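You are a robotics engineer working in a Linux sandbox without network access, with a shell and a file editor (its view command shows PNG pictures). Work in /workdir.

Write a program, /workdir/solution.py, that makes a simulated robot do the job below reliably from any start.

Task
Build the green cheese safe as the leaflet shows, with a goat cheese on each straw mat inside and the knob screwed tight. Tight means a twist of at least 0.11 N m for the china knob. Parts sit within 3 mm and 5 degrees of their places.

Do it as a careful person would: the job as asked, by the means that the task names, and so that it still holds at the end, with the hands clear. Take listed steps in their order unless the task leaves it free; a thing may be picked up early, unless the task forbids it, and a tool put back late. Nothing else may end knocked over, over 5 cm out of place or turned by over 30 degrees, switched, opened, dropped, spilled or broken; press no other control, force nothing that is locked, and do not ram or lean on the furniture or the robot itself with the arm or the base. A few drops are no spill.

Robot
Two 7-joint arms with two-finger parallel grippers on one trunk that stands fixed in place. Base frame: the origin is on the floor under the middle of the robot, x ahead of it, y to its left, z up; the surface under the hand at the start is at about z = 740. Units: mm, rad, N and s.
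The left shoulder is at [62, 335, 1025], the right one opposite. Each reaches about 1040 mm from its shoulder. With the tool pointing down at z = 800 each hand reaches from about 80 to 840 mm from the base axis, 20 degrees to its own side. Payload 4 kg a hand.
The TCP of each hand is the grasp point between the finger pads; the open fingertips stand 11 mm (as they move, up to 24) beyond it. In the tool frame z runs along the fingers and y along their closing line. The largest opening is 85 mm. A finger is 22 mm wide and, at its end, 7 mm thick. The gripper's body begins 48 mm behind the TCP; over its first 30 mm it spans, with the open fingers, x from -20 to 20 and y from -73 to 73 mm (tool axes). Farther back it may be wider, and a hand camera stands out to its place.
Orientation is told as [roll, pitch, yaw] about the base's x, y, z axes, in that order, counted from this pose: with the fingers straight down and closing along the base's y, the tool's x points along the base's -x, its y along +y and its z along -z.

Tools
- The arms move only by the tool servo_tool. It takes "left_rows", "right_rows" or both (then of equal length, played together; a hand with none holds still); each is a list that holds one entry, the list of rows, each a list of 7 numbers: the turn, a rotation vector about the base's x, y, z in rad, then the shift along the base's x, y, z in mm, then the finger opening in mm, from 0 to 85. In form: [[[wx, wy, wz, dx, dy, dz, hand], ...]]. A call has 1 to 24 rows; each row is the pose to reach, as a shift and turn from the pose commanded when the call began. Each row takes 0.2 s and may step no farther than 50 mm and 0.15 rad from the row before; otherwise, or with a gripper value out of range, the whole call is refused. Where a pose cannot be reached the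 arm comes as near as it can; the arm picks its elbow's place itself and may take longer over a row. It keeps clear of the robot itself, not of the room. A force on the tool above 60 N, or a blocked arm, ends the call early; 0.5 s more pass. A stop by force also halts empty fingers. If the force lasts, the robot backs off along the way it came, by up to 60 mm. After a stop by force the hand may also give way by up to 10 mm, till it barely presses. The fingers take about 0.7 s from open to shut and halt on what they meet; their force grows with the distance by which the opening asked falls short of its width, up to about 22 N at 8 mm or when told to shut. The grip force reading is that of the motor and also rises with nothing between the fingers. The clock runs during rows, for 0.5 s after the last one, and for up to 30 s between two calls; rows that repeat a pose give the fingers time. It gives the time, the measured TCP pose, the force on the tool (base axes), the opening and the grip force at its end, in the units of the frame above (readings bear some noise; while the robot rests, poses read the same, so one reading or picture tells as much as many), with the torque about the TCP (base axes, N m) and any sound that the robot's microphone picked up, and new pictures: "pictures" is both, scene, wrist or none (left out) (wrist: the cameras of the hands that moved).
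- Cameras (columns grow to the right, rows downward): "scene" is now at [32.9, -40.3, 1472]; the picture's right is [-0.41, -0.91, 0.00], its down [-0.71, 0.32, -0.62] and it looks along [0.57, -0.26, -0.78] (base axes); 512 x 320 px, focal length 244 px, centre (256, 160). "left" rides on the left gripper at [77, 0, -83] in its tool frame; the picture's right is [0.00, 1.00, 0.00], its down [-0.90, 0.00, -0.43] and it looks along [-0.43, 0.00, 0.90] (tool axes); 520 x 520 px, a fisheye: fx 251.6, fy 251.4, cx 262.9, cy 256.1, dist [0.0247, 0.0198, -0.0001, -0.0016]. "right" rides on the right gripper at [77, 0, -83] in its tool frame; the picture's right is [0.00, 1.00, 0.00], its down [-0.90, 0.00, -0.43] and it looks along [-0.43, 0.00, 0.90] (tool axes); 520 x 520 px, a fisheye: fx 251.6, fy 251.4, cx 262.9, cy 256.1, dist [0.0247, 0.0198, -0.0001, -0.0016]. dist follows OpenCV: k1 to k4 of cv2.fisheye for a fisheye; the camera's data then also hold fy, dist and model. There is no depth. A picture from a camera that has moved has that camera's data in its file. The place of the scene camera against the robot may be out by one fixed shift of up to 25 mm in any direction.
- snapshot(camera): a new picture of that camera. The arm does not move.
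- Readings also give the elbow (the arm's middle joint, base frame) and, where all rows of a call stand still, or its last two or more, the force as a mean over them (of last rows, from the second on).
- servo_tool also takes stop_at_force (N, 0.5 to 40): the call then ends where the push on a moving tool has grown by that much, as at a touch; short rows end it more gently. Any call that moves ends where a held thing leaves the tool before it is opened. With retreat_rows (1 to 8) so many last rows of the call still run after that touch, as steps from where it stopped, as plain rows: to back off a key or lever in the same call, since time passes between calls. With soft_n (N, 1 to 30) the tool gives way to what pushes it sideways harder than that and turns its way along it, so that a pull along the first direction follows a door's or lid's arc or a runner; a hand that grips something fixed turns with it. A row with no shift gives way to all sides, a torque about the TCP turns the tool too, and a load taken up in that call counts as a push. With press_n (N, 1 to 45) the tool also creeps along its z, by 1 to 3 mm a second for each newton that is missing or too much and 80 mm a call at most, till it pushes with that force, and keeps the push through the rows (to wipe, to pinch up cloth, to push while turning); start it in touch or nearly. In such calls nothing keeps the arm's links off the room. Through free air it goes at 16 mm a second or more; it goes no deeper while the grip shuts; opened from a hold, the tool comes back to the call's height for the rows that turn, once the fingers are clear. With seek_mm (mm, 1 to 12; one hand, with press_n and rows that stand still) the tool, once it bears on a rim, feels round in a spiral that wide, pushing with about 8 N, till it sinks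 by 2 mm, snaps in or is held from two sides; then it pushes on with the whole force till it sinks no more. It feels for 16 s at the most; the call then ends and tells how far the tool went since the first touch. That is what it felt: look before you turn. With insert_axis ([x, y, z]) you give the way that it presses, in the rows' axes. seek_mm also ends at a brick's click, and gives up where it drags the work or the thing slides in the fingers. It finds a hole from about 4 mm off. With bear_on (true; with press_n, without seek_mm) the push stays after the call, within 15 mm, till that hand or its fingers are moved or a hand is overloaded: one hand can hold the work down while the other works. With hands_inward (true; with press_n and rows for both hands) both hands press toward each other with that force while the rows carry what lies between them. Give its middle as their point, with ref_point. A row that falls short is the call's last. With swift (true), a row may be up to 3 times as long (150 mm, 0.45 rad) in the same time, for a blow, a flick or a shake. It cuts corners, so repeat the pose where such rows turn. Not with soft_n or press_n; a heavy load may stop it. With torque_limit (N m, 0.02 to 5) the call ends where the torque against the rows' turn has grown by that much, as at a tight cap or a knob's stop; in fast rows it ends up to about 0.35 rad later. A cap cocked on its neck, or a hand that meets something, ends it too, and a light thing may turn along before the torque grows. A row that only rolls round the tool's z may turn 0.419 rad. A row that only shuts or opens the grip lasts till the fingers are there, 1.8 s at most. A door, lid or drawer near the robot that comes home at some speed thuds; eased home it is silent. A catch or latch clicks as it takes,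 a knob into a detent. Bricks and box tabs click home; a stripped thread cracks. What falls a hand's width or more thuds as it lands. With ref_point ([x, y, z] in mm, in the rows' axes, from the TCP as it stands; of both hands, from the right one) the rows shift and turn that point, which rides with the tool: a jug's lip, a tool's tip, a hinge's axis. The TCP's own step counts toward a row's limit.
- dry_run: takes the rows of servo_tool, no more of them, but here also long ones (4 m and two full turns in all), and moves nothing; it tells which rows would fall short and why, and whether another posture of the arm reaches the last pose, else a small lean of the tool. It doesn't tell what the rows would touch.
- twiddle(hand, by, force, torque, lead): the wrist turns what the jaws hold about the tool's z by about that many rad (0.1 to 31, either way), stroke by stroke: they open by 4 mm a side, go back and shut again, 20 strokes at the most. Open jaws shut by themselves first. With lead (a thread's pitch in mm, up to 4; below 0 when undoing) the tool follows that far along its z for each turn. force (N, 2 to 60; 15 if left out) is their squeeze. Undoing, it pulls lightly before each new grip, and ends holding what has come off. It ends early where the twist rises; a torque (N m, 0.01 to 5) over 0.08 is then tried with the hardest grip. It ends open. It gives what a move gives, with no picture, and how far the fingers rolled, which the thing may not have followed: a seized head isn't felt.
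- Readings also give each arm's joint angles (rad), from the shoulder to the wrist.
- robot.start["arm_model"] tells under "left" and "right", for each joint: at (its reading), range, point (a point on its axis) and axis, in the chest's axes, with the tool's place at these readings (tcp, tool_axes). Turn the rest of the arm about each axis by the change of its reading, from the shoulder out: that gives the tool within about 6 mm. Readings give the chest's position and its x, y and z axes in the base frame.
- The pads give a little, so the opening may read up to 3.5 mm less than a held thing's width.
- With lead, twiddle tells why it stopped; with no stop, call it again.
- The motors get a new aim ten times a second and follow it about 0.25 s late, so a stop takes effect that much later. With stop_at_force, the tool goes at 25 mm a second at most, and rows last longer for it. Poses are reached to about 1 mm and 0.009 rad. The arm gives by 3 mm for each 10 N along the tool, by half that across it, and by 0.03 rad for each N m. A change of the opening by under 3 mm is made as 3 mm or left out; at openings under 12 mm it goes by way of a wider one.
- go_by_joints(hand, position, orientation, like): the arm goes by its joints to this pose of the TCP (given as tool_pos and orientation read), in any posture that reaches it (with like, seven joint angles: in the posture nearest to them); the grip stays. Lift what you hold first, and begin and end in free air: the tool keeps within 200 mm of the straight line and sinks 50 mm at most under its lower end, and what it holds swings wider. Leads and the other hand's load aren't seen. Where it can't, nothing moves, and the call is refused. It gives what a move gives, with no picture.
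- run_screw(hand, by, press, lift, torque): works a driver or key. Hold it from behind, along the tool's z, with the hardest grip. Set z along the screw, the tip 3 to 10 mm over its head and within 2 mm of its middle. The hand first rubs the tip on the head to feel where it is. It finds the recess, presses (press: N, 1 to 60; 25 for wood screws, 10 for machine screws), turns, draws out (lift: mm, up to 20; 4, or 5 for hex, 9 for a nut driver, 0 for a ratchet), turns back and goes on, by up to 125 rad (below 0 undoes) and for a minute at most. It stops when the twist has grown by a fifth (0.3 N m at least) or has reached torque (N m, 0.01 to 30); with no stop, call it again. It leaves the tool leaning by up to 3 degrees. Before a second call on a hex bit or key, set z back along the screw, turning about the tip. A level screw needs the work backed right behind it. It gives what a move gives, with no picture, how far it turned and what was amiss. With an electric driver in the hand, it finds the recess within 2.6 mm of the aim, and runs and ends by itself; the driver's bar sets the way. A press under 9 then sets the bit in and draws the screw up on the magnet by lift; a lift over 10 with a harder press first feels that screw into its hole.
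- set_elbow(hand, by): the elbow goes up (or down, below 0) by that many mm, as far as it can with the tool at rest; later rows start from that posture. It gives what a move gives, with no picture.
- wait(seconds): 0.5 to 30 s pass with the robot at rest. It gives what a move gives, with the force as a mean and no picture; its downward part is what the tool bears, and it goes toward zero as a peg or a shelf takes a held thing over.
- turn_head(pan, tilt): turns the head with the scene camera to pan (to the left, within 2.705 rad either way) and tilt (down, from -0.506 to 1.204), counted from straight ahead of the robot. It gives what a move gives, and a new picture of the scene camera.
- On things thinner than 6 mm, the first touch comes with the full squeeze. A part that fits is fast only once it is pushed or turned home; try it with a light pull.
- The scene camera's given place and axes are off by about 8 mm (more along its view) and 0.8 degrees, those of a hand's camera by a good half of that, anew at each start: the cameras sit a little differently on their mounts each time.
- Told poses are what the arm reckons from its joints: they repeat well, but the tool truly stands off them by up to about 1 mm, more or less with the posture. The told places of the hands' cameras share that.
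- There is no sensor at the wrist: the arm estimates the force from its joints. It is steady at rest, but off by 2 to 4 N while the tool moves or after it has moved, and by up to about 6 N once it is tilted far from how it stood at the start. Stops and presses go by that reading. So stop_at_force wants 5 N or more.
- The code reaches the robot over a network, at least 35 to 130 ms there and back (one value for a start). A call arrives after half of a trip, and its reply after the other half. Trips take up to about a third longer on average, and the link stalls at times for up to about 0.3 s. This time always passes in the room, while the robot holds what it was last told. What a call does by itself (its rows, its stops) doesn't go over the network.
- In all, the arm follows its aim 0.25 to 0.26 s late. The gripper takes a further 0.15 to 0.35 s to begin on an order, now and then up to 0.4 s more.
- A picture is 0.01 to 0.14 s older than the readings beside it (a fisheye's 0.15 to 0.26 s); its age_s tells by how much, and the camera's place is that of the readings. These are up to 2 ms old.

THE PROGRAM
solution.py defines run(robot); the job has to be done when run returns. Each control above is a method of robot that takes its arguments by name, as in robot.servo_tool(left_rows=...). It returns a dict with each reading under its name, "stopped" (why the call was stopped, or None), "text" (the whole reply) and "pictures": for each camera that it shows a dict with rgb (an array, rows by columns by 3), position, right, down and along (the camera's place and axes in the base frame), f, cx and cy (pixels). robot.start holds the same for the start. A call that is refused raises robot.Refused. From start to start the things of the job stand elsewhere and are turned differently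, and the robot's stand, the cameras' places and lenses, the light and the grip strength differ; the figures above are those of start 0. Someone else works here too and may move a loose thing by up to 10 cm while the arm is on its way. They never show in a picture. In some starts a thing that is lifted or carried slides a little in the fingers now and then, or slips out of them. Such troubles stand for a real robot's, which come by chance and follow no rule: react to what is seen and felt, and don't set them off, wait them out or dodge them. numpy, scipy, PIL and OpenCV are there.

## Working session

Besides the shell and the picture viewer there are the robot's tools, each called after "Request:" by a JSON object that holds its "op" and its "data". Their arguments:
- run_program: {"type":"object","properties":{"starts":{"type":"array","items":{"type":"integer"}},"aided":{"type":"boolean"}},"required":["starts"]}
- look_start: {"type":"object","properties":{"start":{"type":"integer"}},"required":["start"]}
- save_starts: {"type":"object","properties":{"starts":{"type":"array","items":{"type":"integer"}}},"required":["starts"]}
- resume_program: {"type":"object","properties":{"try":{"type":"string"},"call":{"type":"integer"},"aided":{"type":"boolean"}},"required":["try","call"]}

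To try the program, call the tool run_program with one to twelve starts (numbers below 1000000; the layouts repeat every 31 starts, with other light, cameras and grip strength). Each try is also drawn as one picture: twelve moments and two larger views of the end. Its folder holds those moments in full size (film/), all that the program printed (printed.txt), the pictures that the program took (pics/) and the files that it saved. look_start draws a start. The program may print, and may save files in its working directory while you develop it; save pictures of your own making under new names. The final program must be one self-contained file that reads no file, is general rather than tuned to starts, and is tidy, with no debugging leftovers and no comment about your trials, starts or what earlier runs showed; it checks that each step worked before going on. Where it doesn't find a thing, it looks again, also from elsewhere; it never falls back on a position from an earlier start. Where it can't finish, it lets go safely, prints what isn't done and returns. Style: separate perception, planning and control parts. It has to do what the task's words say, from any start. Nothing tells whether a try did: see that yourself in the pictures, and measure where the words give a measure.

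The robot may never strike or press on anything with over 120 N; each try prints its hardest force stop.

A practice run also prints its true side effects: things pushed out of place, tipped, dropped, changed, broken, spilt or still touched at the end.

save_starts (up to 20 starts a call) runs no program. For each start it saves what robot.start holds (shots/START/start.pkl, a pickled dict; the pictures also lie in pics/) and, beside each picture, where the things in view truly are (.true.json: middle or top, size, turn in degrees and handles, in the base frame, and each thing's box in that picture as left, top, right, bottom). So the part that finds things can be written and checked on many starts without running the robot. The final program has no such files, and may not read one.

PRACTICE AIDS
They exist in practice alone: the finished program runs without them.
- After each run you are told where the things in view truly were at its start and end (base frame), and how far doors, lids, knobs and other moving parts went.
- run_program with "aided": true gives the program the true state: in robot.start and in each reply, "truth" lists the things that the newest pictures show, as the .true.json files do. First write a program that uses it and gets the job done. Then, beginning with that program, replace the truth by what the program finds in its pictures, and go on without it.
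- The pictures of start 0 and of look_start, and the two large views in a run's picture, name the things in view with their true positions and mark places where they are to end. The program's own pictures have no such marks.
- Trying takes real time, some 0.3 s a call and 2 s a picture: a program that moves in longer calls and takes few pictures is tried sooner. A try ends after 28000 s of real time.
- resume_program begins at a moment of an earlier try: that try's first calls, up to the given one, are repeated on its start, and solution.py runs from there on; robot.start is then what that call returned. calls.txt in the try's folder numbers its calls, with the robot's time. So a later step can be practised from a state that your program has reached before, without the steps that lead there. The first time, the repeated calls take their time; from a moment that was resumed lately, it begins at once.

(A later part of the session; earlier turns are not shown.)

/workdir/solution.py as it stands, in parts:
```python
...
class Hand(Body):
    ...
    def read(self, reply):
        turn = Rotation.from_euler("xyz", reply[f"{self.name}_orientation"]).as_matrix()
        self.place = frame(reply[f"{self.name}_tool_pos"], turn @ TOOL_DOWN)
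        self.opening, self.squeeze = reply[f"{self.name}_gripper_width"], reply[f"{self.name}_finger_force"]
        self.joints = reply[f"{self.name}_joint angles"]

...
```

```bash
cd /workdir; cat src/f_ctrl.py
```

```text
# =====================================================================================
# Control
# =====================================================================================

WIDE_OPEN, NEARLY_SHUT = 85.0, 14.0
CALL_ROWS = 22
EMPTY_STEP, LOADED_STEP, SLOW_STEP, CREEP_STEP = 45.0, 28.0, 5.0, 1.2
USUAL_JOINTS = [-0.5, 0.44, -0.74, 1.54, 0.3, 1.28, 2.71]


class Hitch(Exception):
    """A step did not go as planned; it may be tried again after a new look."""


class Hand(Body):
    """A gripper with its camera. `aim` is the opening last asked of it, `thing` what it holds,
    `watched` the pose of the floor on which its camera is trained."""

    def __init__(self, name, side):
        super().__init__(name)
        self.arm, self.mount = Arm(side), np.zeros(6)
        self.aim, self.thing, self.watched = WIDE_OPEN, None, None
        self.opening = self.squeeze = self.joints = None

    def read(self, reply):
        turn = Rotation.from_euler("xyz", reply[f"{self.name}_orientation"]).as_matrix()
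        self.place = frame(reply[f"{self.name}_tool_pos"], turn @ TOOL_DOWN)
        self.opening, self.squeeze = reply[f"{self.name}_gripper_width"], reply[f"{self.name}_finger_force"]
        self.joints = reply[f"{self.name}_joint angles"]

    def station(self, x, y, z, yaw=0.0, lean=0.0):
        """A pose given for the left hand, mirrored for the right one."""
        return tool_pose(x, self.arm.side * y, z, self.arm.side * yaw, lean)

    def rows(self, poses):
        rows, last = [], np.zeros(3)
        for pose in poses:
            turn = turn_between(self.pose, pose)
            if turn @ last < -1:
                turn *= 1 - 2 * np.pi / np.linalg.norm(turn)
            rows.append([*map(float, turn), *map(float, pose[:3, 3] - self.pose[:3, 3]), float(self.aim)])
            last = turn
        return [rows]


class Rig:
    """The robot's two hands, moved by poses."""

    def __init__(self, robot):
        self.robot, self.hands = robot, [Hand("left", 1), Hand("right", -1)]
        self.take(robot.start)

    def take(self, reply):
        self.reply = reply
        for hand in self.hands:
            hand.read(reply)
        return reply

    def view(self, hand):
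        """What the hand's camera showed at the end of the last call."""
        blocks = [carry(each.pose, block) for each in self.hands for block in gripper_blocks(each.opening)]
        return View(self.reply["pictures"][hand.name], blocks, hand.mount)

    def look(self, hands):
        self.follow({hand: [] for hand in hands}, look=True)
        return [self.view(hand) for hand in hands]

    def can_follow(self, hand, legs):
        poses = [pose for leg in legs for pose in paced(leg, 200, 0.9)][:24]
        try:
            reply = self.robot.dry_run(**{f"{hand.name}_rows": hand.rows(poses)})
        except self.robot.Refused as refusal:
            note("dry refused", refusal)  #DEV
            return True
        note("dry", hand.name, len(poses), reply["text"][:300] if reply.get(f"{hand.name} hand would fall short") else "ok")  #DEV
        return not reply.get(f"{hand.name} hand would fall short")

    def play(self, paths, look=False, **options):
        """Runs each hand through its poses; tells whether they got to the end unstopped."""
        count = max(map(len, paths.values())) + 2 * look
        paths = {hand: path + (path[-1:] or [hand.pose]) * (count - len(path)) for hand, path in paths.items()}
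        for first in range(0, count, CALL_ROWS):
            rows = {f"{hand.name}_rows": hand.rows(path[first:first + CALL_ROWS]) for hand, path in paths.items()}
            pictures = {"pictures": "wrist"} if look and first + CALL_ROWS >= count else {}
            reply = self.take(self.robot.servo_tool(**rows, **pictures, **options))
            self.notice_loss()
            if "out of reach" in reply["text"]:
                note("short", reply["text"][-400:])  #DEV
                raise Hitch("a pose was out of reach")
            if reply["stopped"]:
                note("stopped", reply["stopped"][:75])  #DEV
                return False
        return True

    def notice_loss(self):
        """Opens a hand from which the part is gone, lest it catch hold of something else."""
        for hand in self.hands:
            thing = hand.thing
            if thing and ("left the tool" in (self.reply["stopped"] or "")
                          or hand.opening < HOLDS[thing.name].width - 4):
                hand.thing = None
                thing.lose()
                self.fingers(hand, HOLDS[thing.name].opening)
                raise Hitch(f"the {thing.name} slipped out of the hand")

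    def follow(self, paths, look=False):
        if not self.play(paths, look):
            raise Hitch(self.reply["stopped"])

    def straight(self, hand, pose, step=LOADED_STEP, look=False):
        self.follow({hand: paced([hand.pose, pose], step)}, look)

    def feel(self, hand, poses, force, step=SLOW_STEP):
        """Moves slowly through the poses till the hand meets a force; tells whether it went all the way."""
        path = [pose for leg in zip([hand.pose] + poses, poses) for pose in paced(leg, step, 0.03)]
        return self.play({hand: path}, stop_at_force=force)

    def seek(self, hand):
        """Feels round for the hole on whose rim the held part stands."""
        self.play({hand: [hand.pose] * 3}, press_n=11, seek_mm=4, insert_axis=[0, 0, -1])

    def fingers(self, hand, *openings):
        rows = [[0.0] * 6 + [float(opening)] for opening in openings]
        hand.aim = openings[-1]
        self.take(self.robot.servo_tool(**{f"{hand.name}_rows": [rows]}))

    def unwind(self, hand, pose):
        """Brings an arm whose wrist or shoulder stands the other way round into its usual posture."""
        if hand.joints[1] < 0 or hand.joints[6] < 0:
            self.straight(hand, pose, EMPTY_STEP)
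            angles = Rotation.from_matrix(pose[:3, :3] @ TOOL_DOWN).as_euler("xyz")
            self.take(self.robot.go_by_joints(hand=hand.name, position=pose[:3, 3].tolist(),
                                              orientation=angles.tolist(), like=USUAL_JOINTS))
            note("unwound", hand.name, hand.joints, self.reply["stopped"])  #DEV


# Stations (x, y, z, yaw, lean) from which the hands' cameras see the table, and at which an idle hand waits.
OVERVIEW = [(500, 330, 1010, 0.15, 0), (580, 300, 985, 0.15, 0.3), (540, 125, 990, 0, 0)]
TURNED_VIEWS = [(520, 200, 960, 1.6, 0), (490, 170, 960, 2.9, 0)]
FURTHER_VIEWS = [(600, 440, 985, 0.3, 0.35), (430, 200, 1010, 0, 0), (600, 130, 985, 0, 0.2)]
WAITING = (420, 440, 1040, 0.4, 0)
CHEESE_SQUEEZE = (1.0, 5.5)
SEATED, IN_PLACE, KNOB_ON_STUD = 2.0, 2.2, 10.0
INSERT_LOOKS = 12
KNOB_TORQUE, KNOB_PITCH = 0.16, 1.0


def in_place(pose, place):
    return distance(pose, place) < IN_PLACE and abs(pose[2, 3] - place[2, 3]) < IN_PLACE


class Worker:
    """The skills: looking, taking, setting in, drawing the floor near, screwing."""

    def __init__(self, robot):
        self.rig, self.room = Rig(robot), Room()
        self.hands = self.rig.hands
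        self.planner = Planner(self.room, self.hands, self.can_follow)

    def other(self, hand):
        return self.hands[1 - self.hands.index(hand)]

    def way(self, hand, pose, opening=None):
        legs = self.planner.way(hand, pose, opening or hand.aim)
        if not legs:
            raise Hitch(f"the {hand.name} hand has no free way")
        return legs

    def travel(self, ways, opening=None, look=False):
        """Takes hands along their ways."""
        paths = {}
        for hand, legs in ways.items():
            paths[hand] = [pose for leg in legs for pose in paced(leg, LOADED_STEP if hand.thing else EMPTY_STEP)]
            hand.aim, hand.watched = opening or hand.aim, None
        self.rig.follow(paths, look)

    def stand_by(self, hands):
        ways = {hand: self.way(hand, hand.station(*WAITING))
                for hand in hands if distance(hand.pose, hand.station(*WAITING)) > 30}
        if ways:
            self.travel(ways)

    def make_room(self, hand, legs):
        """Sends the other hand aside, unless it is watching and clear of this way."""
        other = self.other(hand)
        if other.watched is None or not all(hand.arm.clear_of(pose, other.pose) for leg in legs for pose in leg):
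            self.stand_by([other])

    def can_follow(self, hand, legs):
        self.make_room(hand, legs)
        return self.rig.can_follow(hand, legs)

    def go(self, hand, pose, opening=None, look=False):
        legs = self.way(hand, pose, opening)
        self.make_room(hand, legs)
        self.travel({hand: legs}, opening, look)

    def watch(self, hand):
        """Brings the other hand to where it sees the safe from the side."""
        watcher, floor = self.other(hand), self.room.floor.pose
        if watcher.watched is None or distance(watcher.watched, floor) > 25:
            for pose in watcher.arm.lookouts(floor):
                legs = watcher.arm.clear_of(pose, hand.pose) and self.planner.way(watcher, pose, NEARLY_SHUT)
                if legs and self.rig.can_follow(watcher, legs):
                    self.travel({watcher: legs}, NEARLY_SHUT)
                    watcher.watched = floor
                    return
            raise Hitch(f"the {watcher.name} hand finds no place from which to watch")

    def tour(self, stations):
        """The views of the empty hands from these stations."""
        self.stand_by([hand for hand in self.hands if hand.thing])
        hands, views = [hand for hand in self.hands if not hand.thing], []
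        for station in stations:
            ways = {hand: self.way(hand, hand.station(*station), WIDE_OPEN) for hand in hands}
            self.travel(ways, WIDE_OPEN, look=True)
            views += [self.rig.view(hand) for hand in hands]
        return views

    def survey(self, views=None):
        """Finds all things anew, looking from elsewhere too for those that don't show."""
        views = views or self.tour(OVERVIEW)
        lost = self.room.update(views)
        if lost:
            further = self.tour(FURTHER_VIEWS)
            lost = self.room.update(further + views) and self.room.update(further + self.tour(OVERVIEW))
        note("survey", [thing.name for thing in lost], self.room)  #DEV

    def get_ready(self):
        """Measures the cameras' mounts on the roof and the floor, and finds the things."""
        for hand in self.hands:
            self.rig.unwind(hand, hand.station(*WAITING))
        for stations in (OVERVIEW, OVERVIEW[::-1], FURTHER_VIEWS):
            views = self.tour(stations + TURNED_VIEWS)
            plates = self.room.find_plates(views)
            if all([calibrate([view for view in views if view.mount is hand.mount], plates) for hand in self.hands]):
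                break
        self.survey(views)

    def look_at(self, thing, view):
        """The thing's pose as the view has it."""
        seen = self.room.sight(thing, view)
        if seen is None:
            raise Hitch(f"the {thing.root.name} is not where it was")
        return seen

    def locate(self, thing, views):
        """Measures where a thing is, in the first of these near views that shows it."""
        for view in views:
            seen = self.look_at(thing.bearer or thing, view)
            if not thing.bearer or self.room.settle(thing, view, seen):
                note("located", thing)  #DEV
                return
        bearer, thing.seats = thing.bearer, thing.seats + [(thing.bearer, thing.place)]
        thing.lose()
        raise Hitch(f"the {thing.name} does not show on the {bearer.name}")

    def approach(self, hand, thing, grip):
        """Brings the open hand over a thing and looks at it."""
        hold = HOLDS[thing.name]
        self.go(hand, raised(thing.pose @ grip, hold.rise), hold.opening, look=True)
        self.locate(thing, [self.rig.view(hand)])

    def reach_round(self, hand, thing, grip):
        tool = thing.pose @ grip
        if not self.rig.feel(hand, [raised(tool, HOLDS[thing.name].rise), tool], 10):
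            raise Hitch(f"the fingers met something on their way to the {thing.name}")

    def grasp(self, hand, thing, grip):
        hold = HOLDS[thing.name]
        self.approach(hand, thing, grip)
        self.reach_round(hand, thing, grip)
        if thing.name == "cheese":
            self.pinch(hand, hold.width)
        else:
            self.rig.fingers(hand, 0)
        note("gripped", hand.opening, hand.squeeze)  #DEV
        if abs(hand.opening - hold.width) > 3:
            self.rig.fingers(hand, hold.opening)
            raise Hitch(f"the fingers did not shut on the {thing.name}")

    def pinch(self, hand, width):
        """Shuts by small steps on something soft, just so far that it is held and not dented."""
        aim = width - 1.1
        for _ in range(5):
            self.rig.fingers(hand, aim + 6.4, aim + 3.2, aim, aim, aim, aim)
            note("pinch", aim, hand.opening, hand.squeeze, self.rig.reply["stopped"])  #DEV
            if not self.rig.reply["stopped"]:
                if CHEESE_SQUEEZE[0] <= hand.squeeze <= CHEESE_SQUEEZE[1]:
                    return
                aim += 0.5 if hand.squeeze > CHEESE_SQUEEZE[1] else -0.5
            self.rig.fingers(hand, width + 10)

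    def take(self, hand, thing, grip):
        self.grasp(hand, thing, grip)
        hand.thing, thing.built, thing.seats = thing, False, [(thing.bearer, thing.place)]
        thing.put(thing.pose, hand)
        self.rig.straight(hand, raised(hand.pose, 22), 7)

    def bring(self, hand, bearer, place, look=False):
        """Carries the held part to over a place on the bearer, or on the table."""
        thing = hand.thing
        thing.seats = thing.seats[:1] + [(bearer, place)]
        over = raised(bearer.pose @ place if bearer else place, HOLDS[thing.name].hover)
        self.go(hand, over @ inverse(thing.place), look=look)

    def lay(self, hand, bearer, place):
        """Sets the held part down on the bearer, or on the table, by the hand's own view, and lets it go."""
        thing = hand.thing
        self.bring(hand, bearer, place, look=bool(bearer))
        goal = self.look_at(bearer, self.rig.view(hand)) @ place if bearer else place
        tool = levelled(goal, goal[2, 3]) @ inverse(thing.place)
        self.rig.feel(hand, [raised(tool, HOLDS[thing.name].hover), raised(tool, 0.5)], 7)
        self.let_go(hand, bearer, place)

    def sight_held(self, hand):
        """Measures the held part against the floor with both hands' cameras."""
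        for _ in range(2):
            missed = self.room.sight_held(hand.thing, self.rig.look([hand, self.other(hand)]))
            if not missed:
                return
        raise Hitch(f"the {missed.name} does not show where it should")

    def insert(self, hand, bearer, place):
        """Lowers the held part into its place, looking between the stages; begins anew where it catches."""
        thing, hold, rig = hand.thing, HOLDS[hand.thing.name], self.rig
        self.bring(hand, bearer, place)
        self.watch(hand)
        before, catches = np.inf, 0
        for _ in range(INSERT_LOOKS):
            self.sight_held(hand)
            goal = bearer.pose @ place
            tool, height = goal @ inverse(thing.place), thing.pose[2, 3] - goal[2, 3]
            misfit = distance(goal, thing.pose) + 50 * np.linalg.norm(turn_between(goal, thing.pose))
            note("insert", thing.name, (inverse(goal) @ thing.pose)[:3, 3], turn_between(goal, thing.pose), rig.reply[hand.name + "_contact_force"])  #DEV
            if height < (KNOB_ON_STUD if thing is self.room.knob else SEATED) and distance(goal, thing.pose) < 3:
                return
            if height > hold.mouth + 3 and misfit > 5:
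                rig.straight(hand, raised(tool, max(height, hold.mouth + 10)), SLOW_STEP)
            elif height > hold.mouth + 3:
                if rig.feel(hand, [raised(tool, height), raised(tool, hold.mouth + 4)], 9):
                    rig.feel(hand, [raised(tool, hold.mouth - 15.5)], 9, CREEP_STEP)
            elif height < min(hold.mouth - 6, before - 2):
                rig.feel(hand, [raised(tool, -1.5)], 11, SLOW_STEP if height > 15 else CREEP_STEP)
                if thing.name == "panel" and thing.pose[2, 3] - goal[2, 3] < hold.mouth / 4:
                    return
            else:
                catches += 1
                note("CAUGHT", thing.name, catches)  #DEV
                if catches % 3 == 2 and thing.name in ("post", "knob"):
                    rig.seek(hand)
                else:
                    rig.straight(hand, raised(hand.pose, hold.mouth + 12 - height), 8)
            before = height
        raise Hitch(f"the {thing.name} does not go in")

    def let_go(self, hand, bearer, place):
        """Opens the hand and backs it off."""
        thing, hold = hand.thing, HOLDS[hand.thing.name]
        hand.thing, thing.bearer, thing.place = None, bearer, place
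        self.rig.fingers(hand, hold.opening)
        self.rig.straight(hand, raised(hand.pose, hold.rise), 20)

    def check(self, hand, thing):
        """Measures where a part that was let go has come to rest."""
        watchers = [other for other in self.hands if other.watched is not None]
        self.locate(thing, self.rig.look(watchers + [hand]))

    def draw_near(self, post):
        """Slides the floor within reach by a post that stands in it, with the fingers closing along the pull."""
        shift, hold = self.planner.pull(), HOLDS["post"]
        note("pull", shift, self.planner.shortfall(self.room.floor.pose))  #DEV
        options = []
        for hand in self.hands:
            grips = stances(hand.arm, "post", post.pose, self.planner.relief(post), hold.rise, upright=True)
            for (yaw, _), (cost, _) in grips.items():
                grip = tool_pose(0, 0, hold.height - 10, yaw)
                tool = post.pose @ grip
                if abs(tool[:3, 1] @ shift) > 15 and hand.arm.slack(raised(shifted(tool, shift), hold.rise)) > 0:
                    options.append((cost + distance(hand.pose, tool) / 100, hand, grip))
        if options:
            _, hand, grip = min(options, key=lambda option: option[0])
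            self.stand_by([self.other(hand)])
            self.grasp(hand, post, grip)
            start = hand.pose
            self.rig.feel(hand, [shifted(start, shift + 7 * unit(shift)), shifted(start, shift + 2 * unit(shift))], 14)
            self.rig.fingers(hand, hold.opening)
            self.room.floor.put(shifted(self.room.floor.pose, (hand.pose - start)[:3, 3] * (1, 1, 0)))
            self.rig.straight(hand, raised(hand.pose, hold.rise + 10), 20)
            self.check(hand, post)
            post.built = any(in_place(post.place, place) for place in POST_PLACES)

    def screw(self, hand):
        """Turns the knob down on its stud till it sits on the roof and holds the torque; tells whether it does."""
        knob, roof, hold = self.room.knob, self.room.roof, HOLDS["knob"]
        pose, hand.thing = knob.pose, None
        knob.put(pose, roof)
        rises = 0
        for _ in range(10):
            reply = self.rig.take(self.rig.robot.twiddle(hand=hand.name, by=12.5, force=20, lead=KNOB_PITCH,
                                                         torque=KNOB_TORQUE))
            note("twiddle", reply["stopped"], reply.get("fingers rolled"), reply.get("strokes"), hand.pose[:3, 3], tilt_of(hand.pose), hand.opening)  #DEV
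            rose, hand.aim = "twist" in (reply["stopped"] or ""), hold.opening
            rises = rises + 1 if rose and (not rises or reply["fingers rolled"] < 0.5) else int(rose)
            view, = self.rig.look([hand])
            knob.place = flat(0, 0, knob.place[2, 3] - (0 if rose else 2 * KNOB_PITCH))
            self.room.settle(knob, view, self.look_at(roof, view), (0.5, 0.5, 3, 0, 0, 0))
            note("knob", knob.place[:3, 3], knob)  #DEV
            if rises >= 2:
                break
            grip = raised(roof.pose, max(BOSS_TOP, knob.place[2, 3]) + hold.height)
            self.rig.straight(hand, tool_pose(*grip[:3, 3], hand.arm.heading(hand.pose)[0]))
        self.rig.straight(hand, raised(hand.pose, hold.rise), 20)
        return rises >= 2 and knob.place[2, 3] < BOSS_TOP + 3
```

```bash
cd /workdir; sed -n 1,58p src/d_find.py; cat dev/build.py; ls src dev; python3 dev/build.py dev; python3 -c "import ast;ast.parse(open('solution.py').read())"; cat src/z*.py 2>/dev/null | head -80
```

```text
SEARCH_CORNER, SEARCH_CELL, SEARCH_SIZE = np.array([300.0, -690.0]), 3.0, (250, 460)
FULL_CONTRAST = 0.15


class Slices:
    """Pictures blended on level planes. What lies at a plane's height shows sharp on it, seen from above."""

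    def __init__(self, views):
        self.views, self.planes = views, {}
        self.grid = np.stack(np.indices(SEARCH_SIZE), axis=-1) * SEARCH_CELL + SEARCH_CORNER
        self.casts = [np.median(image[weight >= 0.3 * weight.max()], axis=0)
                      for image, weight in (self._lay(view, 0.0) for view in views)]

    def _lay(self, view, height):
        points = np.dstack([self.grid, np.full(SEARCH_SIZE, TABLE + height)])
        pixels = view.project(points)
        nearness = 1e5 / np.sum((points - view.pose[:3, 3]) ** 2, axis=2)
        return view.sample(view.planes, pixels), view.sample(view.clear, pixels, cv2.INTER_NEAREST) * nearness

    def at(self, height, gains):
        """How much of a colour shows at a height over the table."""
        if height not in self.planes:
            total, weights = 0.0, 1e-6
            for view, cast in zip(self.views, self.casts):
                image, weight = self._lay(view, height)
                total, weights = total + (image - cast) * weight[..., None], weights + weight[..., None]
            self.planes[height] = cv2.GaussianBlur((total / weights).astype(np.float32), (0, 0), 0.6)
        return self.planes[height] @ np.float32(gains)

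    def spots(self, probes, yaws, count):
        """The level poses at which most probes find their contrast, best first, each with its score."""
        rim = int(max(np.linalg.norm([inside, outside], axis=1).max() for _, _, inside, outside in probes)
                  / SEARCH_CELL) + 1
        images = {key: np.pad(self.at(*key) / FULL_CONTRAST, rim) for key in {probe[:2] for probe in probes}}
        best, best_yaw = np.full(SEARCH_SIZE, -1.0), np.zeros(SEARCH_SIZE)
        for yaw in yaws:
            turn, score = spin(yaw * UP)[:2, :2] / SEARCH_CELL, 0.0
            for height, gains, *places in probes:
                inside, outside = (images[height, gains][i:i + SEARCH_SIZE[0], j:j + SEARCH_SIZE[1]]
                                   for i, j in np.round(places @ turn.T).astype(int) + rim)
                score = score + np.tanh(inside - outside) / len(probes)
            best_yaw[score > best] = yaw
            best = np.maximum(best, score)
        found = []
        for _ in range(count):
            cell = np.unravel_index(best.argmax(), SEARCH_SIZE)
            found.append((flat(*self.grid[cell], TABLE, best_yaw[cell]), float(best[cell])))
            best[np.linalg.norm(self.grid - self.grid[cell], axis=2) < 25] = -1
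        return found


# A probe compares two places on a slice: (height, gains of the channels, inside, outside).
GREENER, REDDER, WHITER, WOODIER = (0, 1, 0), (0, -1, 0), (0.1, 0, 0.7), (0, 0, -1)
DARKER, PALER = (-0.4, 0, 0), (0.3, 0.7, 0)


def round_probes(height, gains, inner, outer, centre=(0, 0), count=12):
    return [(height, gains, centre + inner * way[:2], centre + outer * way[:2]) for way in ring(1, 0, count)]
import glob,sys,re
s=''.join(open(f).read().rstrip('\n')+'\n\n\n' for f in sorted(glob.glob('/workdir/src/*.py'))).rstrip('\n')+'\n'
if 'dev' in sys.argv: s+=open('/workdir/dev/devtail.py').read()
else: s=''.join(l for l in s.splitlines(True) if not l.rstrip().endswith('#DEV'))
compile(s,'solution.py','exec'); open('/workdir/solution.py','w').write(s); print(len(s.splitlines()),'lines')
dev:
build.py
cal.pkl
calls.py
devtail.py
dims.py
e1.py
e2.py
e3.py
e4.py
e5.py
e6.py
e7.py
e8.py
ed.py
laytab.py
mont.py
plansim.py
pv.py
reach.py
rp.py
show.py
src_011
t1.py
t10.py
t11.py
t12.py
t13.py
t14.py
t15.py
t16.py
t17.py
t18.py
t19.py
t2.py
t20.py
t21.py
t22.py
t23.py
t24.py
t25.py
t26.py
t3.py
t4.py
t5.py
t6.py
t7.py
t8.py
t9.py
vis.py
x1.py
xlib.py

src:
a_head.py
b_kit.py
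c_view.py
d_find.py
e_plan.py
f_ctrl.py
g_job.py
1809 lines
```

Request:
{"op": "run_program", "data": {"starts": [102,103,104,105,106,107,108,109], "aided": true}}

```text
start 102: the program ran to its end; ended at 622 s after 204 calls; force stops 0; side effects: none; picture: runs/015_start102/film.png
truly, at the start (base frame, mm): cheese safe floor middle [529.0, -93.0, 754.0], turned 17.0 degrees; grooved post middle [684.0, -307.0, 810.0], turned -87.0 degrees; gauze panel middle [538.0, -247.0, 794.0], turned -1.0 degrees; grooved post middle [688.0, -365.0, 810.0], turned -87.0 degrees; gauze panel middle [537.0, -289.0, 794.0], turned -1.0 degrees; grooved post middle [692.0, -423.0, 810.0], turned 3.0 degrees; gauze panel middle [536.0, -331.0, 794.0], turned -1.0 degrees; grooved post middle [695.0, -481.0, 810.0], turned 3.0 degrees; gauze panel middle [535.0, -373.0, 794.0], turned -1.0 degrees; goat cheese middle [681.0, 78.0, 756.0], turned -46.0 degrees; goat cheese middle [689.0, 196.0, 756.0], turned 32.0 degrees; cheese safe roof middle [531.0, 136.0, 768.0], turned -87.0 degrees; china knob middle [773.0, 277.0, 757.0], turned 48.0 degrees; panel holder middle [537.0, -310.0, 752.0], turned -91.0 degrees; post holder middle [690.0, -394.0, 750.0], turned -87.0 degrees
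truly, at the end (base frame, mm): cheese safe floor middle [529.0, -92.0, 754.0], turned 13.0 degrees; grooved post middle [448.0, -40.0, 818.0], turned -78.0 degrees; gauze panel middle [595.0, -77.0, 817.0], turned -78.0 degrees; grooved post middle [580.0, -11.0, 818.0], turned -168.0 degrees; gauze panel middle [515.0, -25.0, 817.0], turned 12.0 degrees; grooved post middle [478.0, -173.0, 818.0], turned 12.0 degrees; gauze panel middle [543.0, -158.0, 817.0], turned 12.0 degrees; grooved post middle [610.0, -143.0, 818.0], turned 102.0 degrees; gauze panel middle [463.0, -106.0, 817.0], turned -78.0 degrees; goat cheese middle [513.0, -118.0, 784.0], turned 30.0 degrees; cheese safe roof middle [529.0, -92.0, 896.0], turned -77.0 degrees; china knob middle [529.0, -92.0, 931.0], turned 46.0 degrees; panel holder middle [537.0, -310.0, 752.0], turned -91.0 degrees; post holder middle [690.0, -394.0, 750.0], turned -87.0 degrees; hive roof middle [498.0, -735.0, 768.0], turned -90.0 degrees
The cheese safe is built and its knob is tight.
time 622.0 calls 204 cpu 23

start 103: the program ran to its end; ended at 475 s after 220 calls; force stops 0; side effects: none; picture: runs/015_start103/film.png
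truly, at the start (base frame, mm): cheese safe floor middle [653.0, -1.0, 754.0], turned -13.0 degrees; grooved post middle [735.0, -186.0, 810.0], turned -94.0 degrees; gauze panel middle [597.0, -205.0, 794.0], turned -2.0 degrees; grooved post middle [730.0, -244.0, 810.0], turned -94.0 degrees; gauze panel middle [595.0, -247.0, 794.0], turned -2.0 degrees; grooved post middle [726.0, -302.0, 810.0], turned -4.0 degrees; gauze panel middle [594.0, -289.0, 794.0], turned -2.0 degrees; grooved post middle [722.0, -360.0, 810.0], turned -4.0 degrees; gauze panel middle [592.0, -331.0, 794.0], turned -2.0 degrees; goat cheese middle [736.0, 168.0, 756.0], turned 105.0 degrees; goat cheese middle [710.0, 321.0, 756.0], turned -153.0 degrees; cheese safe roof middle [548.0, 262.0, 768.0], turned -107.0 degrees; china knob middle [660.0, 409.0, 757.0], turned 154.0 degrees; hive roof middle [548.0, -635.0, 768.0], turned -90.0 degrees; crown board middle [710.0, -635.0, 750.0], turned -90.0 degrees; mating hive body middle [627.0, -900.0, 790.0], turned -90.0 degrees
truly, at the end (base frame, mm): cheese safe floor middle [527.0, 24.0, 754.0], turned -16.0 degrees; grooved post middle [480.0, 107.0, 818.0], turned -105.0 degrees; gauze panel middle [545.0, 89.0, 817.0], turned -16.0 degrees; grooved post middle [611.0, 71.0, 818.0], turned 165.0 degrees; gauze panel middle [593.0, 6.0, 817.0], turned -106.0 degrees; grooved post middle [574.0, -60.0, 818.0], turned 74.0 degrees; gauze panel middle [544.0, -96.0, 781.0], turned -18.0 degrees; grooved post middle [443.0, -24.0, 818.0], turned -16.0 degrees; gauze panel middle [462.0, 41.0, 817.0], turned 74.0 degrees; goat cheese middle [500.0, 10.0, 784.0], turned 105.0 degrees; goat cheese middle [555.0, 37.0, 784.0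], turned -155.0 degrees; cheese safe roof middle [548.0, 262.0, 768.0], turned -107.0 degrees; china knob middle [660.0, 409.0, 757.0], turned 154.0 degrees; hive roof middle [548.0, -635.0, 768.0], turned -90.0 degrees; panel holder middle [595.0, -268.0, 752.0], turned -92.0 degrees
Hitch: the cheese slipped out of the hand
Hitch: the panel slipped out of the hand
Hitch: a part for the floor, or the floor itself, was not found
Not done: slide the panels between the posts; set the roof on the posts; screw the knob tight.
time 475.4 calls 220 cpu 30

start 104: the program ran to its end; ended at 449 s after 211 calls; force stops 0; side effects: none; picture: runs/015_start104/film.png
truly, at the start (base frame, mm): cheese safe floor middle [521.0, 45.0, 754.0], turned 30.0 degrees; grooved post middle [673.0, -167.0, 810.0], turned -91.0 degrees; gauze panel middle [538.0, -144.0, 794.0], turned -27.0 degrees; grooved post middle [671.0, -225.0, 810.0], turned -91.0 degrees; gauze panel middle [519.0, -182.0, 794.0], turned -27.0 degrees; grooved post middle [670.0, -283.0, 810.0], turned -1.0 degrees; gauze panel middle [500.0, -219.0, 794.0], turned -27.0 degrees; grooved post middle [668.0, -341.0, 810.0], turned -1.0 degrees; gauze panel middle [482.0, -257.0, 794.0], turned -27.0 degrees; goat cheese middle [779.0, 352.0, 756.0], turned 114.0 degrees; goat cheese middle [688.0, 170.0, 756.0], turned -98.0 degrees; cheese safe roof middle [516.0, 299.0, 768.0], turned 16.0 degrees; china knob middle [672.0, 299.0, 757.0], turned -60.0 degrees; panel holder middle [510.0, -201.0, 752.0], turned -117.0 degrees; post holder middle [671.0, -254.0, 750.0], turned -91.0 degrees
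truly, at the end (base frame, mm): cheese safe floor middle [521.0, 45.0, 754.0], turned 30.0 degrees; grooved post middle [429.0, 69.0, 818.0], turned -59.0 degrees; gauze panel middle [487.0, 104.0, 817.0], turned 31.0 degrees; grooved post middle [545.0, 138.0, 818.0], turned -150.0 degrees; gauze panel middle [580.0, 80.0, 817.0], turned -60.0 degrees; grooved post middle [497.0, -48.0, 818.0], turned 30.0 degrees; gauze panel middle [556.0, -14.0, 817.0], turned 31.0 degrees; grooved post middle [615.0, 21.0, 818.0], turned 120.0 degrees; gauze panel middle [464.0, 10.0, 817.0], turned -60.0 degrees; goat cheese middle [528.0, 74.0, 784.0], turned 114.0 degrees; goat cheese middle [514.0, 16.0, 784.0], turned -98.0 degrees; cheese safe roof middle [522.0, 46.0, 896.0], turned 31.0 degrees; china knob middle [659.0, 222.0, 757.0], turned -70.0 degrees; hive roof middle [498.0, -635.0, 768.0], turned -90.0 degrees; panel holder middle [510.0, -200.0, 752.0], turned -117.0 degrees; post holder middle [671.0, -254.0, 750.0], turned -91.0 degrees
Hitch: the knob is not where it was
Hitch: the knob does not show where it should
Hitch: the knob does not show where it should
Hitch: the knob does not show where it should
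Hitch: the knob does not show where it should
Not done: screw the knob tight.
time 448.8 calls 211 cpu 25

start 105: the program ran to its end; ended at 466 s after 207 calls; force stops 0; side effects: none; picture: runs/015_start105/film.png
truly, at the start (base frame, mm): cheese safe floor middle [575.0, -102.0, 754.0], turned 157.0 degrees; grooved post middle [697.0, -256.0, 810.0], turned -90.0 degrees; gauze panel middle [584.0, -267.0, 794.0], turned -2.0 degrees; grooved post middle [697.0, -314.0, 810.0], turned -90.0 degrees; gauze panel middle [583.0, -309.0, 794.0], turned -2.0 degrees; grooved post middle [697.0, -372.0, 810.0], turned 0.0 degrees; gauze panel middle [582.0, -351.0, 794.0], turned -2.0 degrees; grooved post middle [698.0, -430.0, 810.0], turned 0.0 degrees; gauze panel middle [580.0, -393.0, 794.0], turned -2.0 degrees; goat cheese middle [776.0, 250.0, 756.0], turned 96.0 degrees; goat cheese middle [723.0, 89.0, 756.0], turned 179.0 degrees; cheese safe roof middle [556.0, 126.0, 768.0], turned 1.0 degrees; china knob middle [580.0, 261.0, 757.0], turned 78.0 degrees; panel holder middle [582.0, -330.0, 752.0], turned -92.0 degrees; post holder middle [697.0, -343.0, 750.0], turned -90.0 degrees
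truly, at the end (base frame, mm): cheese safe floor middle [575.0, -102.0, 754.0], turned 157.0 degrees; grooved post middle [540.0, -13.0, 818.0], turned -113.0 degrees; gauze panel middle [602.0, -39.0, 817.0], turned -24.0 degrees; grooved post middle [665.0, -66.0, 818.0], turned 156.0 degrees; gauze panel middle [637.0, -129.0, 817.0], turned -114.0 degrees; grooved post middle [486.0, -138.0, 818.0], turned -24.0 degrees; gauze panel middle [549.0, -164.0, 817.0], turned -23.0 degrees; grooved post middle [611.0, -191.0, 818.0], turned 67.0 degrees; gauze panel middle [513.0, -75.0, 817.0], turned 67.0 degrees; goat cheese middle [547.0, -113.0, 784.0], turned 88.0 degrees; goat cheese middle [604.0, -90.0, 784.0], turned 171.0 degrees; cheese safe roof middle [575.0, -102.0, 896.0], turned -24.0 degrees; china knob middle [638.0, 24.0, 757.0], turned 78.0 degrees; panel holder middle [582.0, -330.0, 752.0], turned -92.0 degrees; post holder middle [697.0, -343.0, 750.0], turned -90.0 degrees; hive roof middle [548.0, -735.0, 768.0], turned -90.0 degrees
Hitch: the fingers met something on their way to the knob
Hitch: the fingers met something on their way to the knob
Hitch: the fingers met something on their way to the knob
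Hitch: the fingers met something on their way to the knob
Hitch: the fingers met something on their way to the knob
Not done: screw the knob tight.
time 466.2 calls 207 cpu 24

start 106: the program ran to its end; ended at 455 s after 211 calls; force stops 0; side effects: none; picture: runs/015_start106/film.png
truly, at the start (base frame, mm): cheese safe floor middle [512.0, -21.0, 754.0], turned -82.0 degrees; grooved post middle [629.0, -171.0, 810.0], turned -91.0 degrees; gauze panel middle [481.0, -191.0, 794.0], turned -18.0 degrees; grooved post middle [628.0, -229.0, 810.0], turned -91.0 degrees; gauze panel middle [467.0, -231.0, 794.0], turned -18.0 degrees; grooved post middle [627.0, -287.0, 810.0], turned -1.0 degrees; gauze panel middle [454.0, -271.0, 794.0], turned -18.0 degrees; grooved post middle [626.0, -345.0, 810.0], turned -1.0 degrees; gauze panel middle [441.0, -311.0, 794.0], turned -18.0 degrees; goat cheese middle [610.0, 168.0, 756.0], turned -33.0 degrees; goat cheese middle [605.0, 369.0, 756.0], turned 134.0 degrees; cheese safe roof middle [459.0, 239.0, 768.0], turned -94.0 degrees; china knob middle [725.0, 322.0, 757.0], turned -175.0 degrees; panel holder middle [461.0, -251.0, 752.0], turned -108.0 degrees; post holder middle [627.0, -258.0, 750.0], turned -91.0 degrees; cheese safe leaflet middle [781.0, -18.0, 873.0], turned -89.0 degrees
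truly, at the end (base frame, mm): cheese safe floor middle [512.0, -21.0, 754.0], turned -82.0 degrees; grooved post middle [435.0, 37.0, 818.0], turned -82.0 degrees; gauze panel middle [579.0, -12.0, 817.0], turned -82.0 degrees; grooved post middle [570.0, 56.0, 818.0], turned -172.0 degrees; gauze panel middle [502.0, 46.0, 817.0], turned 8.0 degrees; grooved post middle [454.0, -98.0, 818.0], turned 8.0 degrees; gauze panel middle [521.0, -88.0, 817.0], turned 7.0 degrees; grooved post middle [588.0, -79.0, 818.0], turned 98.0 degrees; gauze panel middle [445.0, -31.0, 817.0], turned -82.0 degrees; goat cheese middle [486.0, -3.0, 784.0], turned -41.0 degrees; goat cheese middle [538.0, -41.0, 784.0], turned 127.0 degrees; cheese safe roof middle [575.0, 172.0, 768.0], turned -92.0 degrees; china knob middle [724.0, 321.0, 757.0], turned -176.0 degrees; hive roof middle [448.0, -635.0, 768.0], turned -90.0 degrees; panel holder middle [461.0, -251.0, 752.0], turned -108.0 degrees; post holder middle [627.0, -258.0, 750.0], turned -91.0 degrees
Hitch: the knob does not show where it should
Hitch: the knob does not show where it should
Hitch: the knob does not show where it should
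Hitch: the knob does not show where it should
Hitch: the knob does not show where it should
Not done: screw the knob tight.
time 454.6 calls 211 cpu 24

start 107: the program ran to its end; ended at 191 s after 83 calls; force stops 0; side effects: none; picture: runs/015_start107/film.png
truly, at the start (base frame, mm): cheese safe floor middle [699.0, -30.0, 754.0], turned -111.0 degrees; grooved post middle [742.0, -207.0, 810.0], turned -77.0 degrees; gauze panel middle [613.0, -209.0, 794.0], turned -4.0 degrees; grooved post middle [754.0, -264.0, 810.0], turned -77.0 degrees; gauze panel middle [611.0, -251.0, 794.0], turned -4.0 degrees; grooved post middle [767.0, -320.0, 810.0], turned 13.0 degrees; gauze panel middle [608.0, -293.0, 794.0], turned -4.0 degrees; grooved post middle [780.0, -377.0, 810.0], turned 13.0 degrees; gauze panel middle [605.0, -335.0, 794.0], turned -4.0 degrees; goat cheese middle [535.0, 65.0, 756.0], turned -119.0 degrees; goat cheese middle [747.0, 242.0, 756.0], turned -46.0 degrees; cheese safe roof middle [582.0, 219.0, 768.0], turned -176.0 degrees; china knob middle [853.0, 303.0, 757.0], turned 99.0 degrees; panel holder middle [609.0, -272.0, 752.0], turned -94.0 degrees; post holder middle [761.0, -292.0, 750.0], turned -77.0 degrees
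truly, at the end (base frame, mm): cheese safe floor middle [577.0, -25.0, 754.0], turned -111.0 degrees; grooved post middle [490.0, -65.0, 818.0], turned -23.0 degrees; gauze panel middle [613.0, -209.0, 794.0], turned -4.0 degrees; grooved post middle [665.0, 15.0, 818.0], turned 160.0 degrees; gauze panel middle [611.0, -251.0, 794.0], turned -4.0 degrees; grooved post middle [767.0, -320.0, 810.0], turned 13.0 degrees; gauze panel middle [608.0, -293.0, 794.0], turned -4.0 degrees; grooved post middle [780.0, -377.0, 810.0], turned 13.0 degrees; gauze panel middle [605.0, -335.0, 794.0], turned -4.0 degrees; goat cheese middle [591.0, -51.0, 784.0], turned -124.0 degrees; goat cheese middle [566.0, 2.0, 784.0], turned -37.0 degrees; cheese safe roof middle [582.0, 219.0, 768.0], turned -176.0 degrees; china knob middle [853.0, 303.0, 757.0], turned 99.0 degrees; cheese safe leaflet middle [933.0, -53.0, 873.0], turned -88.0 degrees; panel holder middle [609.0, -272.0, 752.0], turned -94.0 degrees; post holder middle [761.0, -292.0, 750.0], turned -77.0 degrees
Hitch: no grip takes a post to its place
Hitch: the right hand has no free way
Hitch: the right hand has no free way
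Hitch: the right hand has no free way
Hitch: the right hand has no free way
Not done: stand the posts in the floor; slide the panels between the posts; set the roof on the posts; screw the knob tight.
time 190.7 calls 83 cpu 23

start 108: the program ran to its end; ended at 679 s after 224 calls; force stops 0; side effects: none; picture: runs/015_start108/film.png
truly, at the start (base frame, mm): cheese safe floor middle [625.0, -143.0, 754.0], turned 83.0 degrees; grooved post middle [750.0, -293.0, 810.0], turned -93.0 degrees; gauze panel middle [599.0, -287.0, 794.0], turned 2.0 degrees; grooved post middle [746.0, -351.0, 810.0], turned -93.0 degrees; gauze panel middle [601.0, -329.0, 794.0], turned 2.0 degrees; grooved post middle [743.0, -409.0, 810.0], turned -3.0 degrees; gauze panel middle [602.0, -371.0, 794.0], turned 2.0 degrees; grooved post middle [740.0, -466.0, 810.0], turned -3.0 degrees; gauze panel middle [603.0, -413.0, 794.0], turned 2.0 degrees; goat cheese middle [723.0, 205.0, 756.0], turned -82.0 degrees; goat cheese middle [760.0, 55.0, 756.0], turned -100.0 degrees; cheese safe roof middle [612.0, 63.0, 768.0], turned -89.0 degrees; china knob middle [796.0, 212.0, 757.0], turned 87.0 degrees; panel holder middle [601.0, -350.0, 752.0], turned -88.0 degrees; post holder middle [745.0, -380.0, 750.0], turned -93.0 degrees
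truly, at the end (base frame, mm): cheese safe floor middle [625.0, -143.0, 754.0], turned 83.0 degrees; grooved post middle [566.0, -67.0, 818.0], turned -97.0 degrees; gauze panel middle [693.0, -152.0, 817.0], turned -98.0 degrees; grooved post middle [701.0, -84.0, 818.0], turned 172.0 degrees; gauze panel middle [635.0, -75.0, 817.0], turned -7.0 degrees; grooved post middle [684.0, -219.0, 818.0], turned 83.0 degrees; gauze panel middle [617.0, -210.0, 817.0], turned -8.0 degrees; grooved post middle [549.0, -202.0, 818.0], turned -7.0 degrees; gauze panel middle [558.0, -134.0, 817.0], turned 82.0 degrees; goat cheese middle [645.0, -166.0, 784.0], turned -89.0 degrees; goat cheese middle [606.0, -118.0, 784.0], turned -107.0 degrees; cheese safe roof middle [626.0, -143.0, 896.0], turned -97.0 degrees; china knob middle [626.0, -143.0, 931.0], turned 5.0 degrees; panel holder middle [601.0, -350.0, 752.0], turned -88.0 degrees; post holder middle [745.0, -380.0, 750.0], turned -93.0 degrees
Hitch: the fingers met something on their way to the knob
The cheese safe is built and its knob is tight.
time 679.3 calls 224 cpu 28

start 109: the program ran to its end; ended at 572 s after 180 calls; force stops 0; side effects: none; picture: runs/015_start109/film.png
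truly, at the start (base frame, mm): cheese safe floor middle [573.0, 14.0, 754.0], turned -95.0 degrees; grooved post middle [671.0, -176.0, 810.0], turned -89.0 degrees; gauze panel middle [549.0, -168.0, 794.0], turned -7.0 degrees; grooved post middle [672.0, -234.0, 810.0], turned -89.0 degrees; gauze panel middle [544.0, -210.0, 794.0], turned -7.0 degrees; grooved post middle [673.0, -292.0, 810.0], turned 1.0 degrees; gauze panel middle [538.0, -252.0, 794.0], turned -7.0 degrees; grooved post middle [675.0, -350.0, 810.0], turned 1.0 degrees; gauze panel middle [533.0, -293.0, 794.0], turned -7.0 degrees; goat cheese middle [742.0, 355.0, 756.0], turned -68.0 degrees; goat cheese middle [638.0, 360.0, 756.0], turned 114.0 degrees; cheese safe roof middle [531.0, 219.0, 768.0], turned -91.0 degrees; china knob middle [680.0, 202.0, 757.0], turned -44.0 degrees; panel holder middle [541.0, -231.0, 752.0], turned -97.0 degrees; post holder middle [673.0, -263.0, 750.0], turned -89.0 degrees; cheese safe leaflet middle [827.0, 30.0, 873.0], turned -92.0 degrees
truly, at the end (base frame, mm): cheese safe floor middle [573.0, 15.0, 754.0], turned -95.0 degrees; grooved post middle [511.0, 88.0, 818.0], turned -96.0 degrees; gauze panel middle [641.0, 8.0, 817.0], turned -95.0 degrees; grooved post middle [647.0, 76.0, 818.0], turned 175.0 degrees; grooved post middle [499.0, -47.0, 818.0], turned -5.0 degrees; gauze panel middle [566.0, -53.0, 817.0], turned -5.0 degrees; grooved post middle [635.0, -59.0, 818.0], turned 85.0 degrees; gauze panel middle [505.0, 21.0, 817.0], turned -95.0 degrees; goat cheese middle [593.0, -8.0, 784.0], turned -73.0 degrees; goat cheese middle [553.0, 39.0, 784.0], turned 95.0 degrees; cheese safe roof middle [573.0, 15.0, 897.0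], turned -94.0 degrees; china knob middle [573.0, 15.0, 931.0], turned -48.0 degrees; hive roof middle [498.0, -635.0, 768.0], turned -90.0 degrees; panel holder middle [541.0, -231.0, 752.0], turned -97.0 degrees; post holder middle [673.0, -263.0, 750.0], turned -89.0 degrees; crown board middle [660.0, -635.0, 750.0], turned -90.0 degrees
The cheese safe is built and its knob is tight.
time 572.3 calls 180 cpu 22
```

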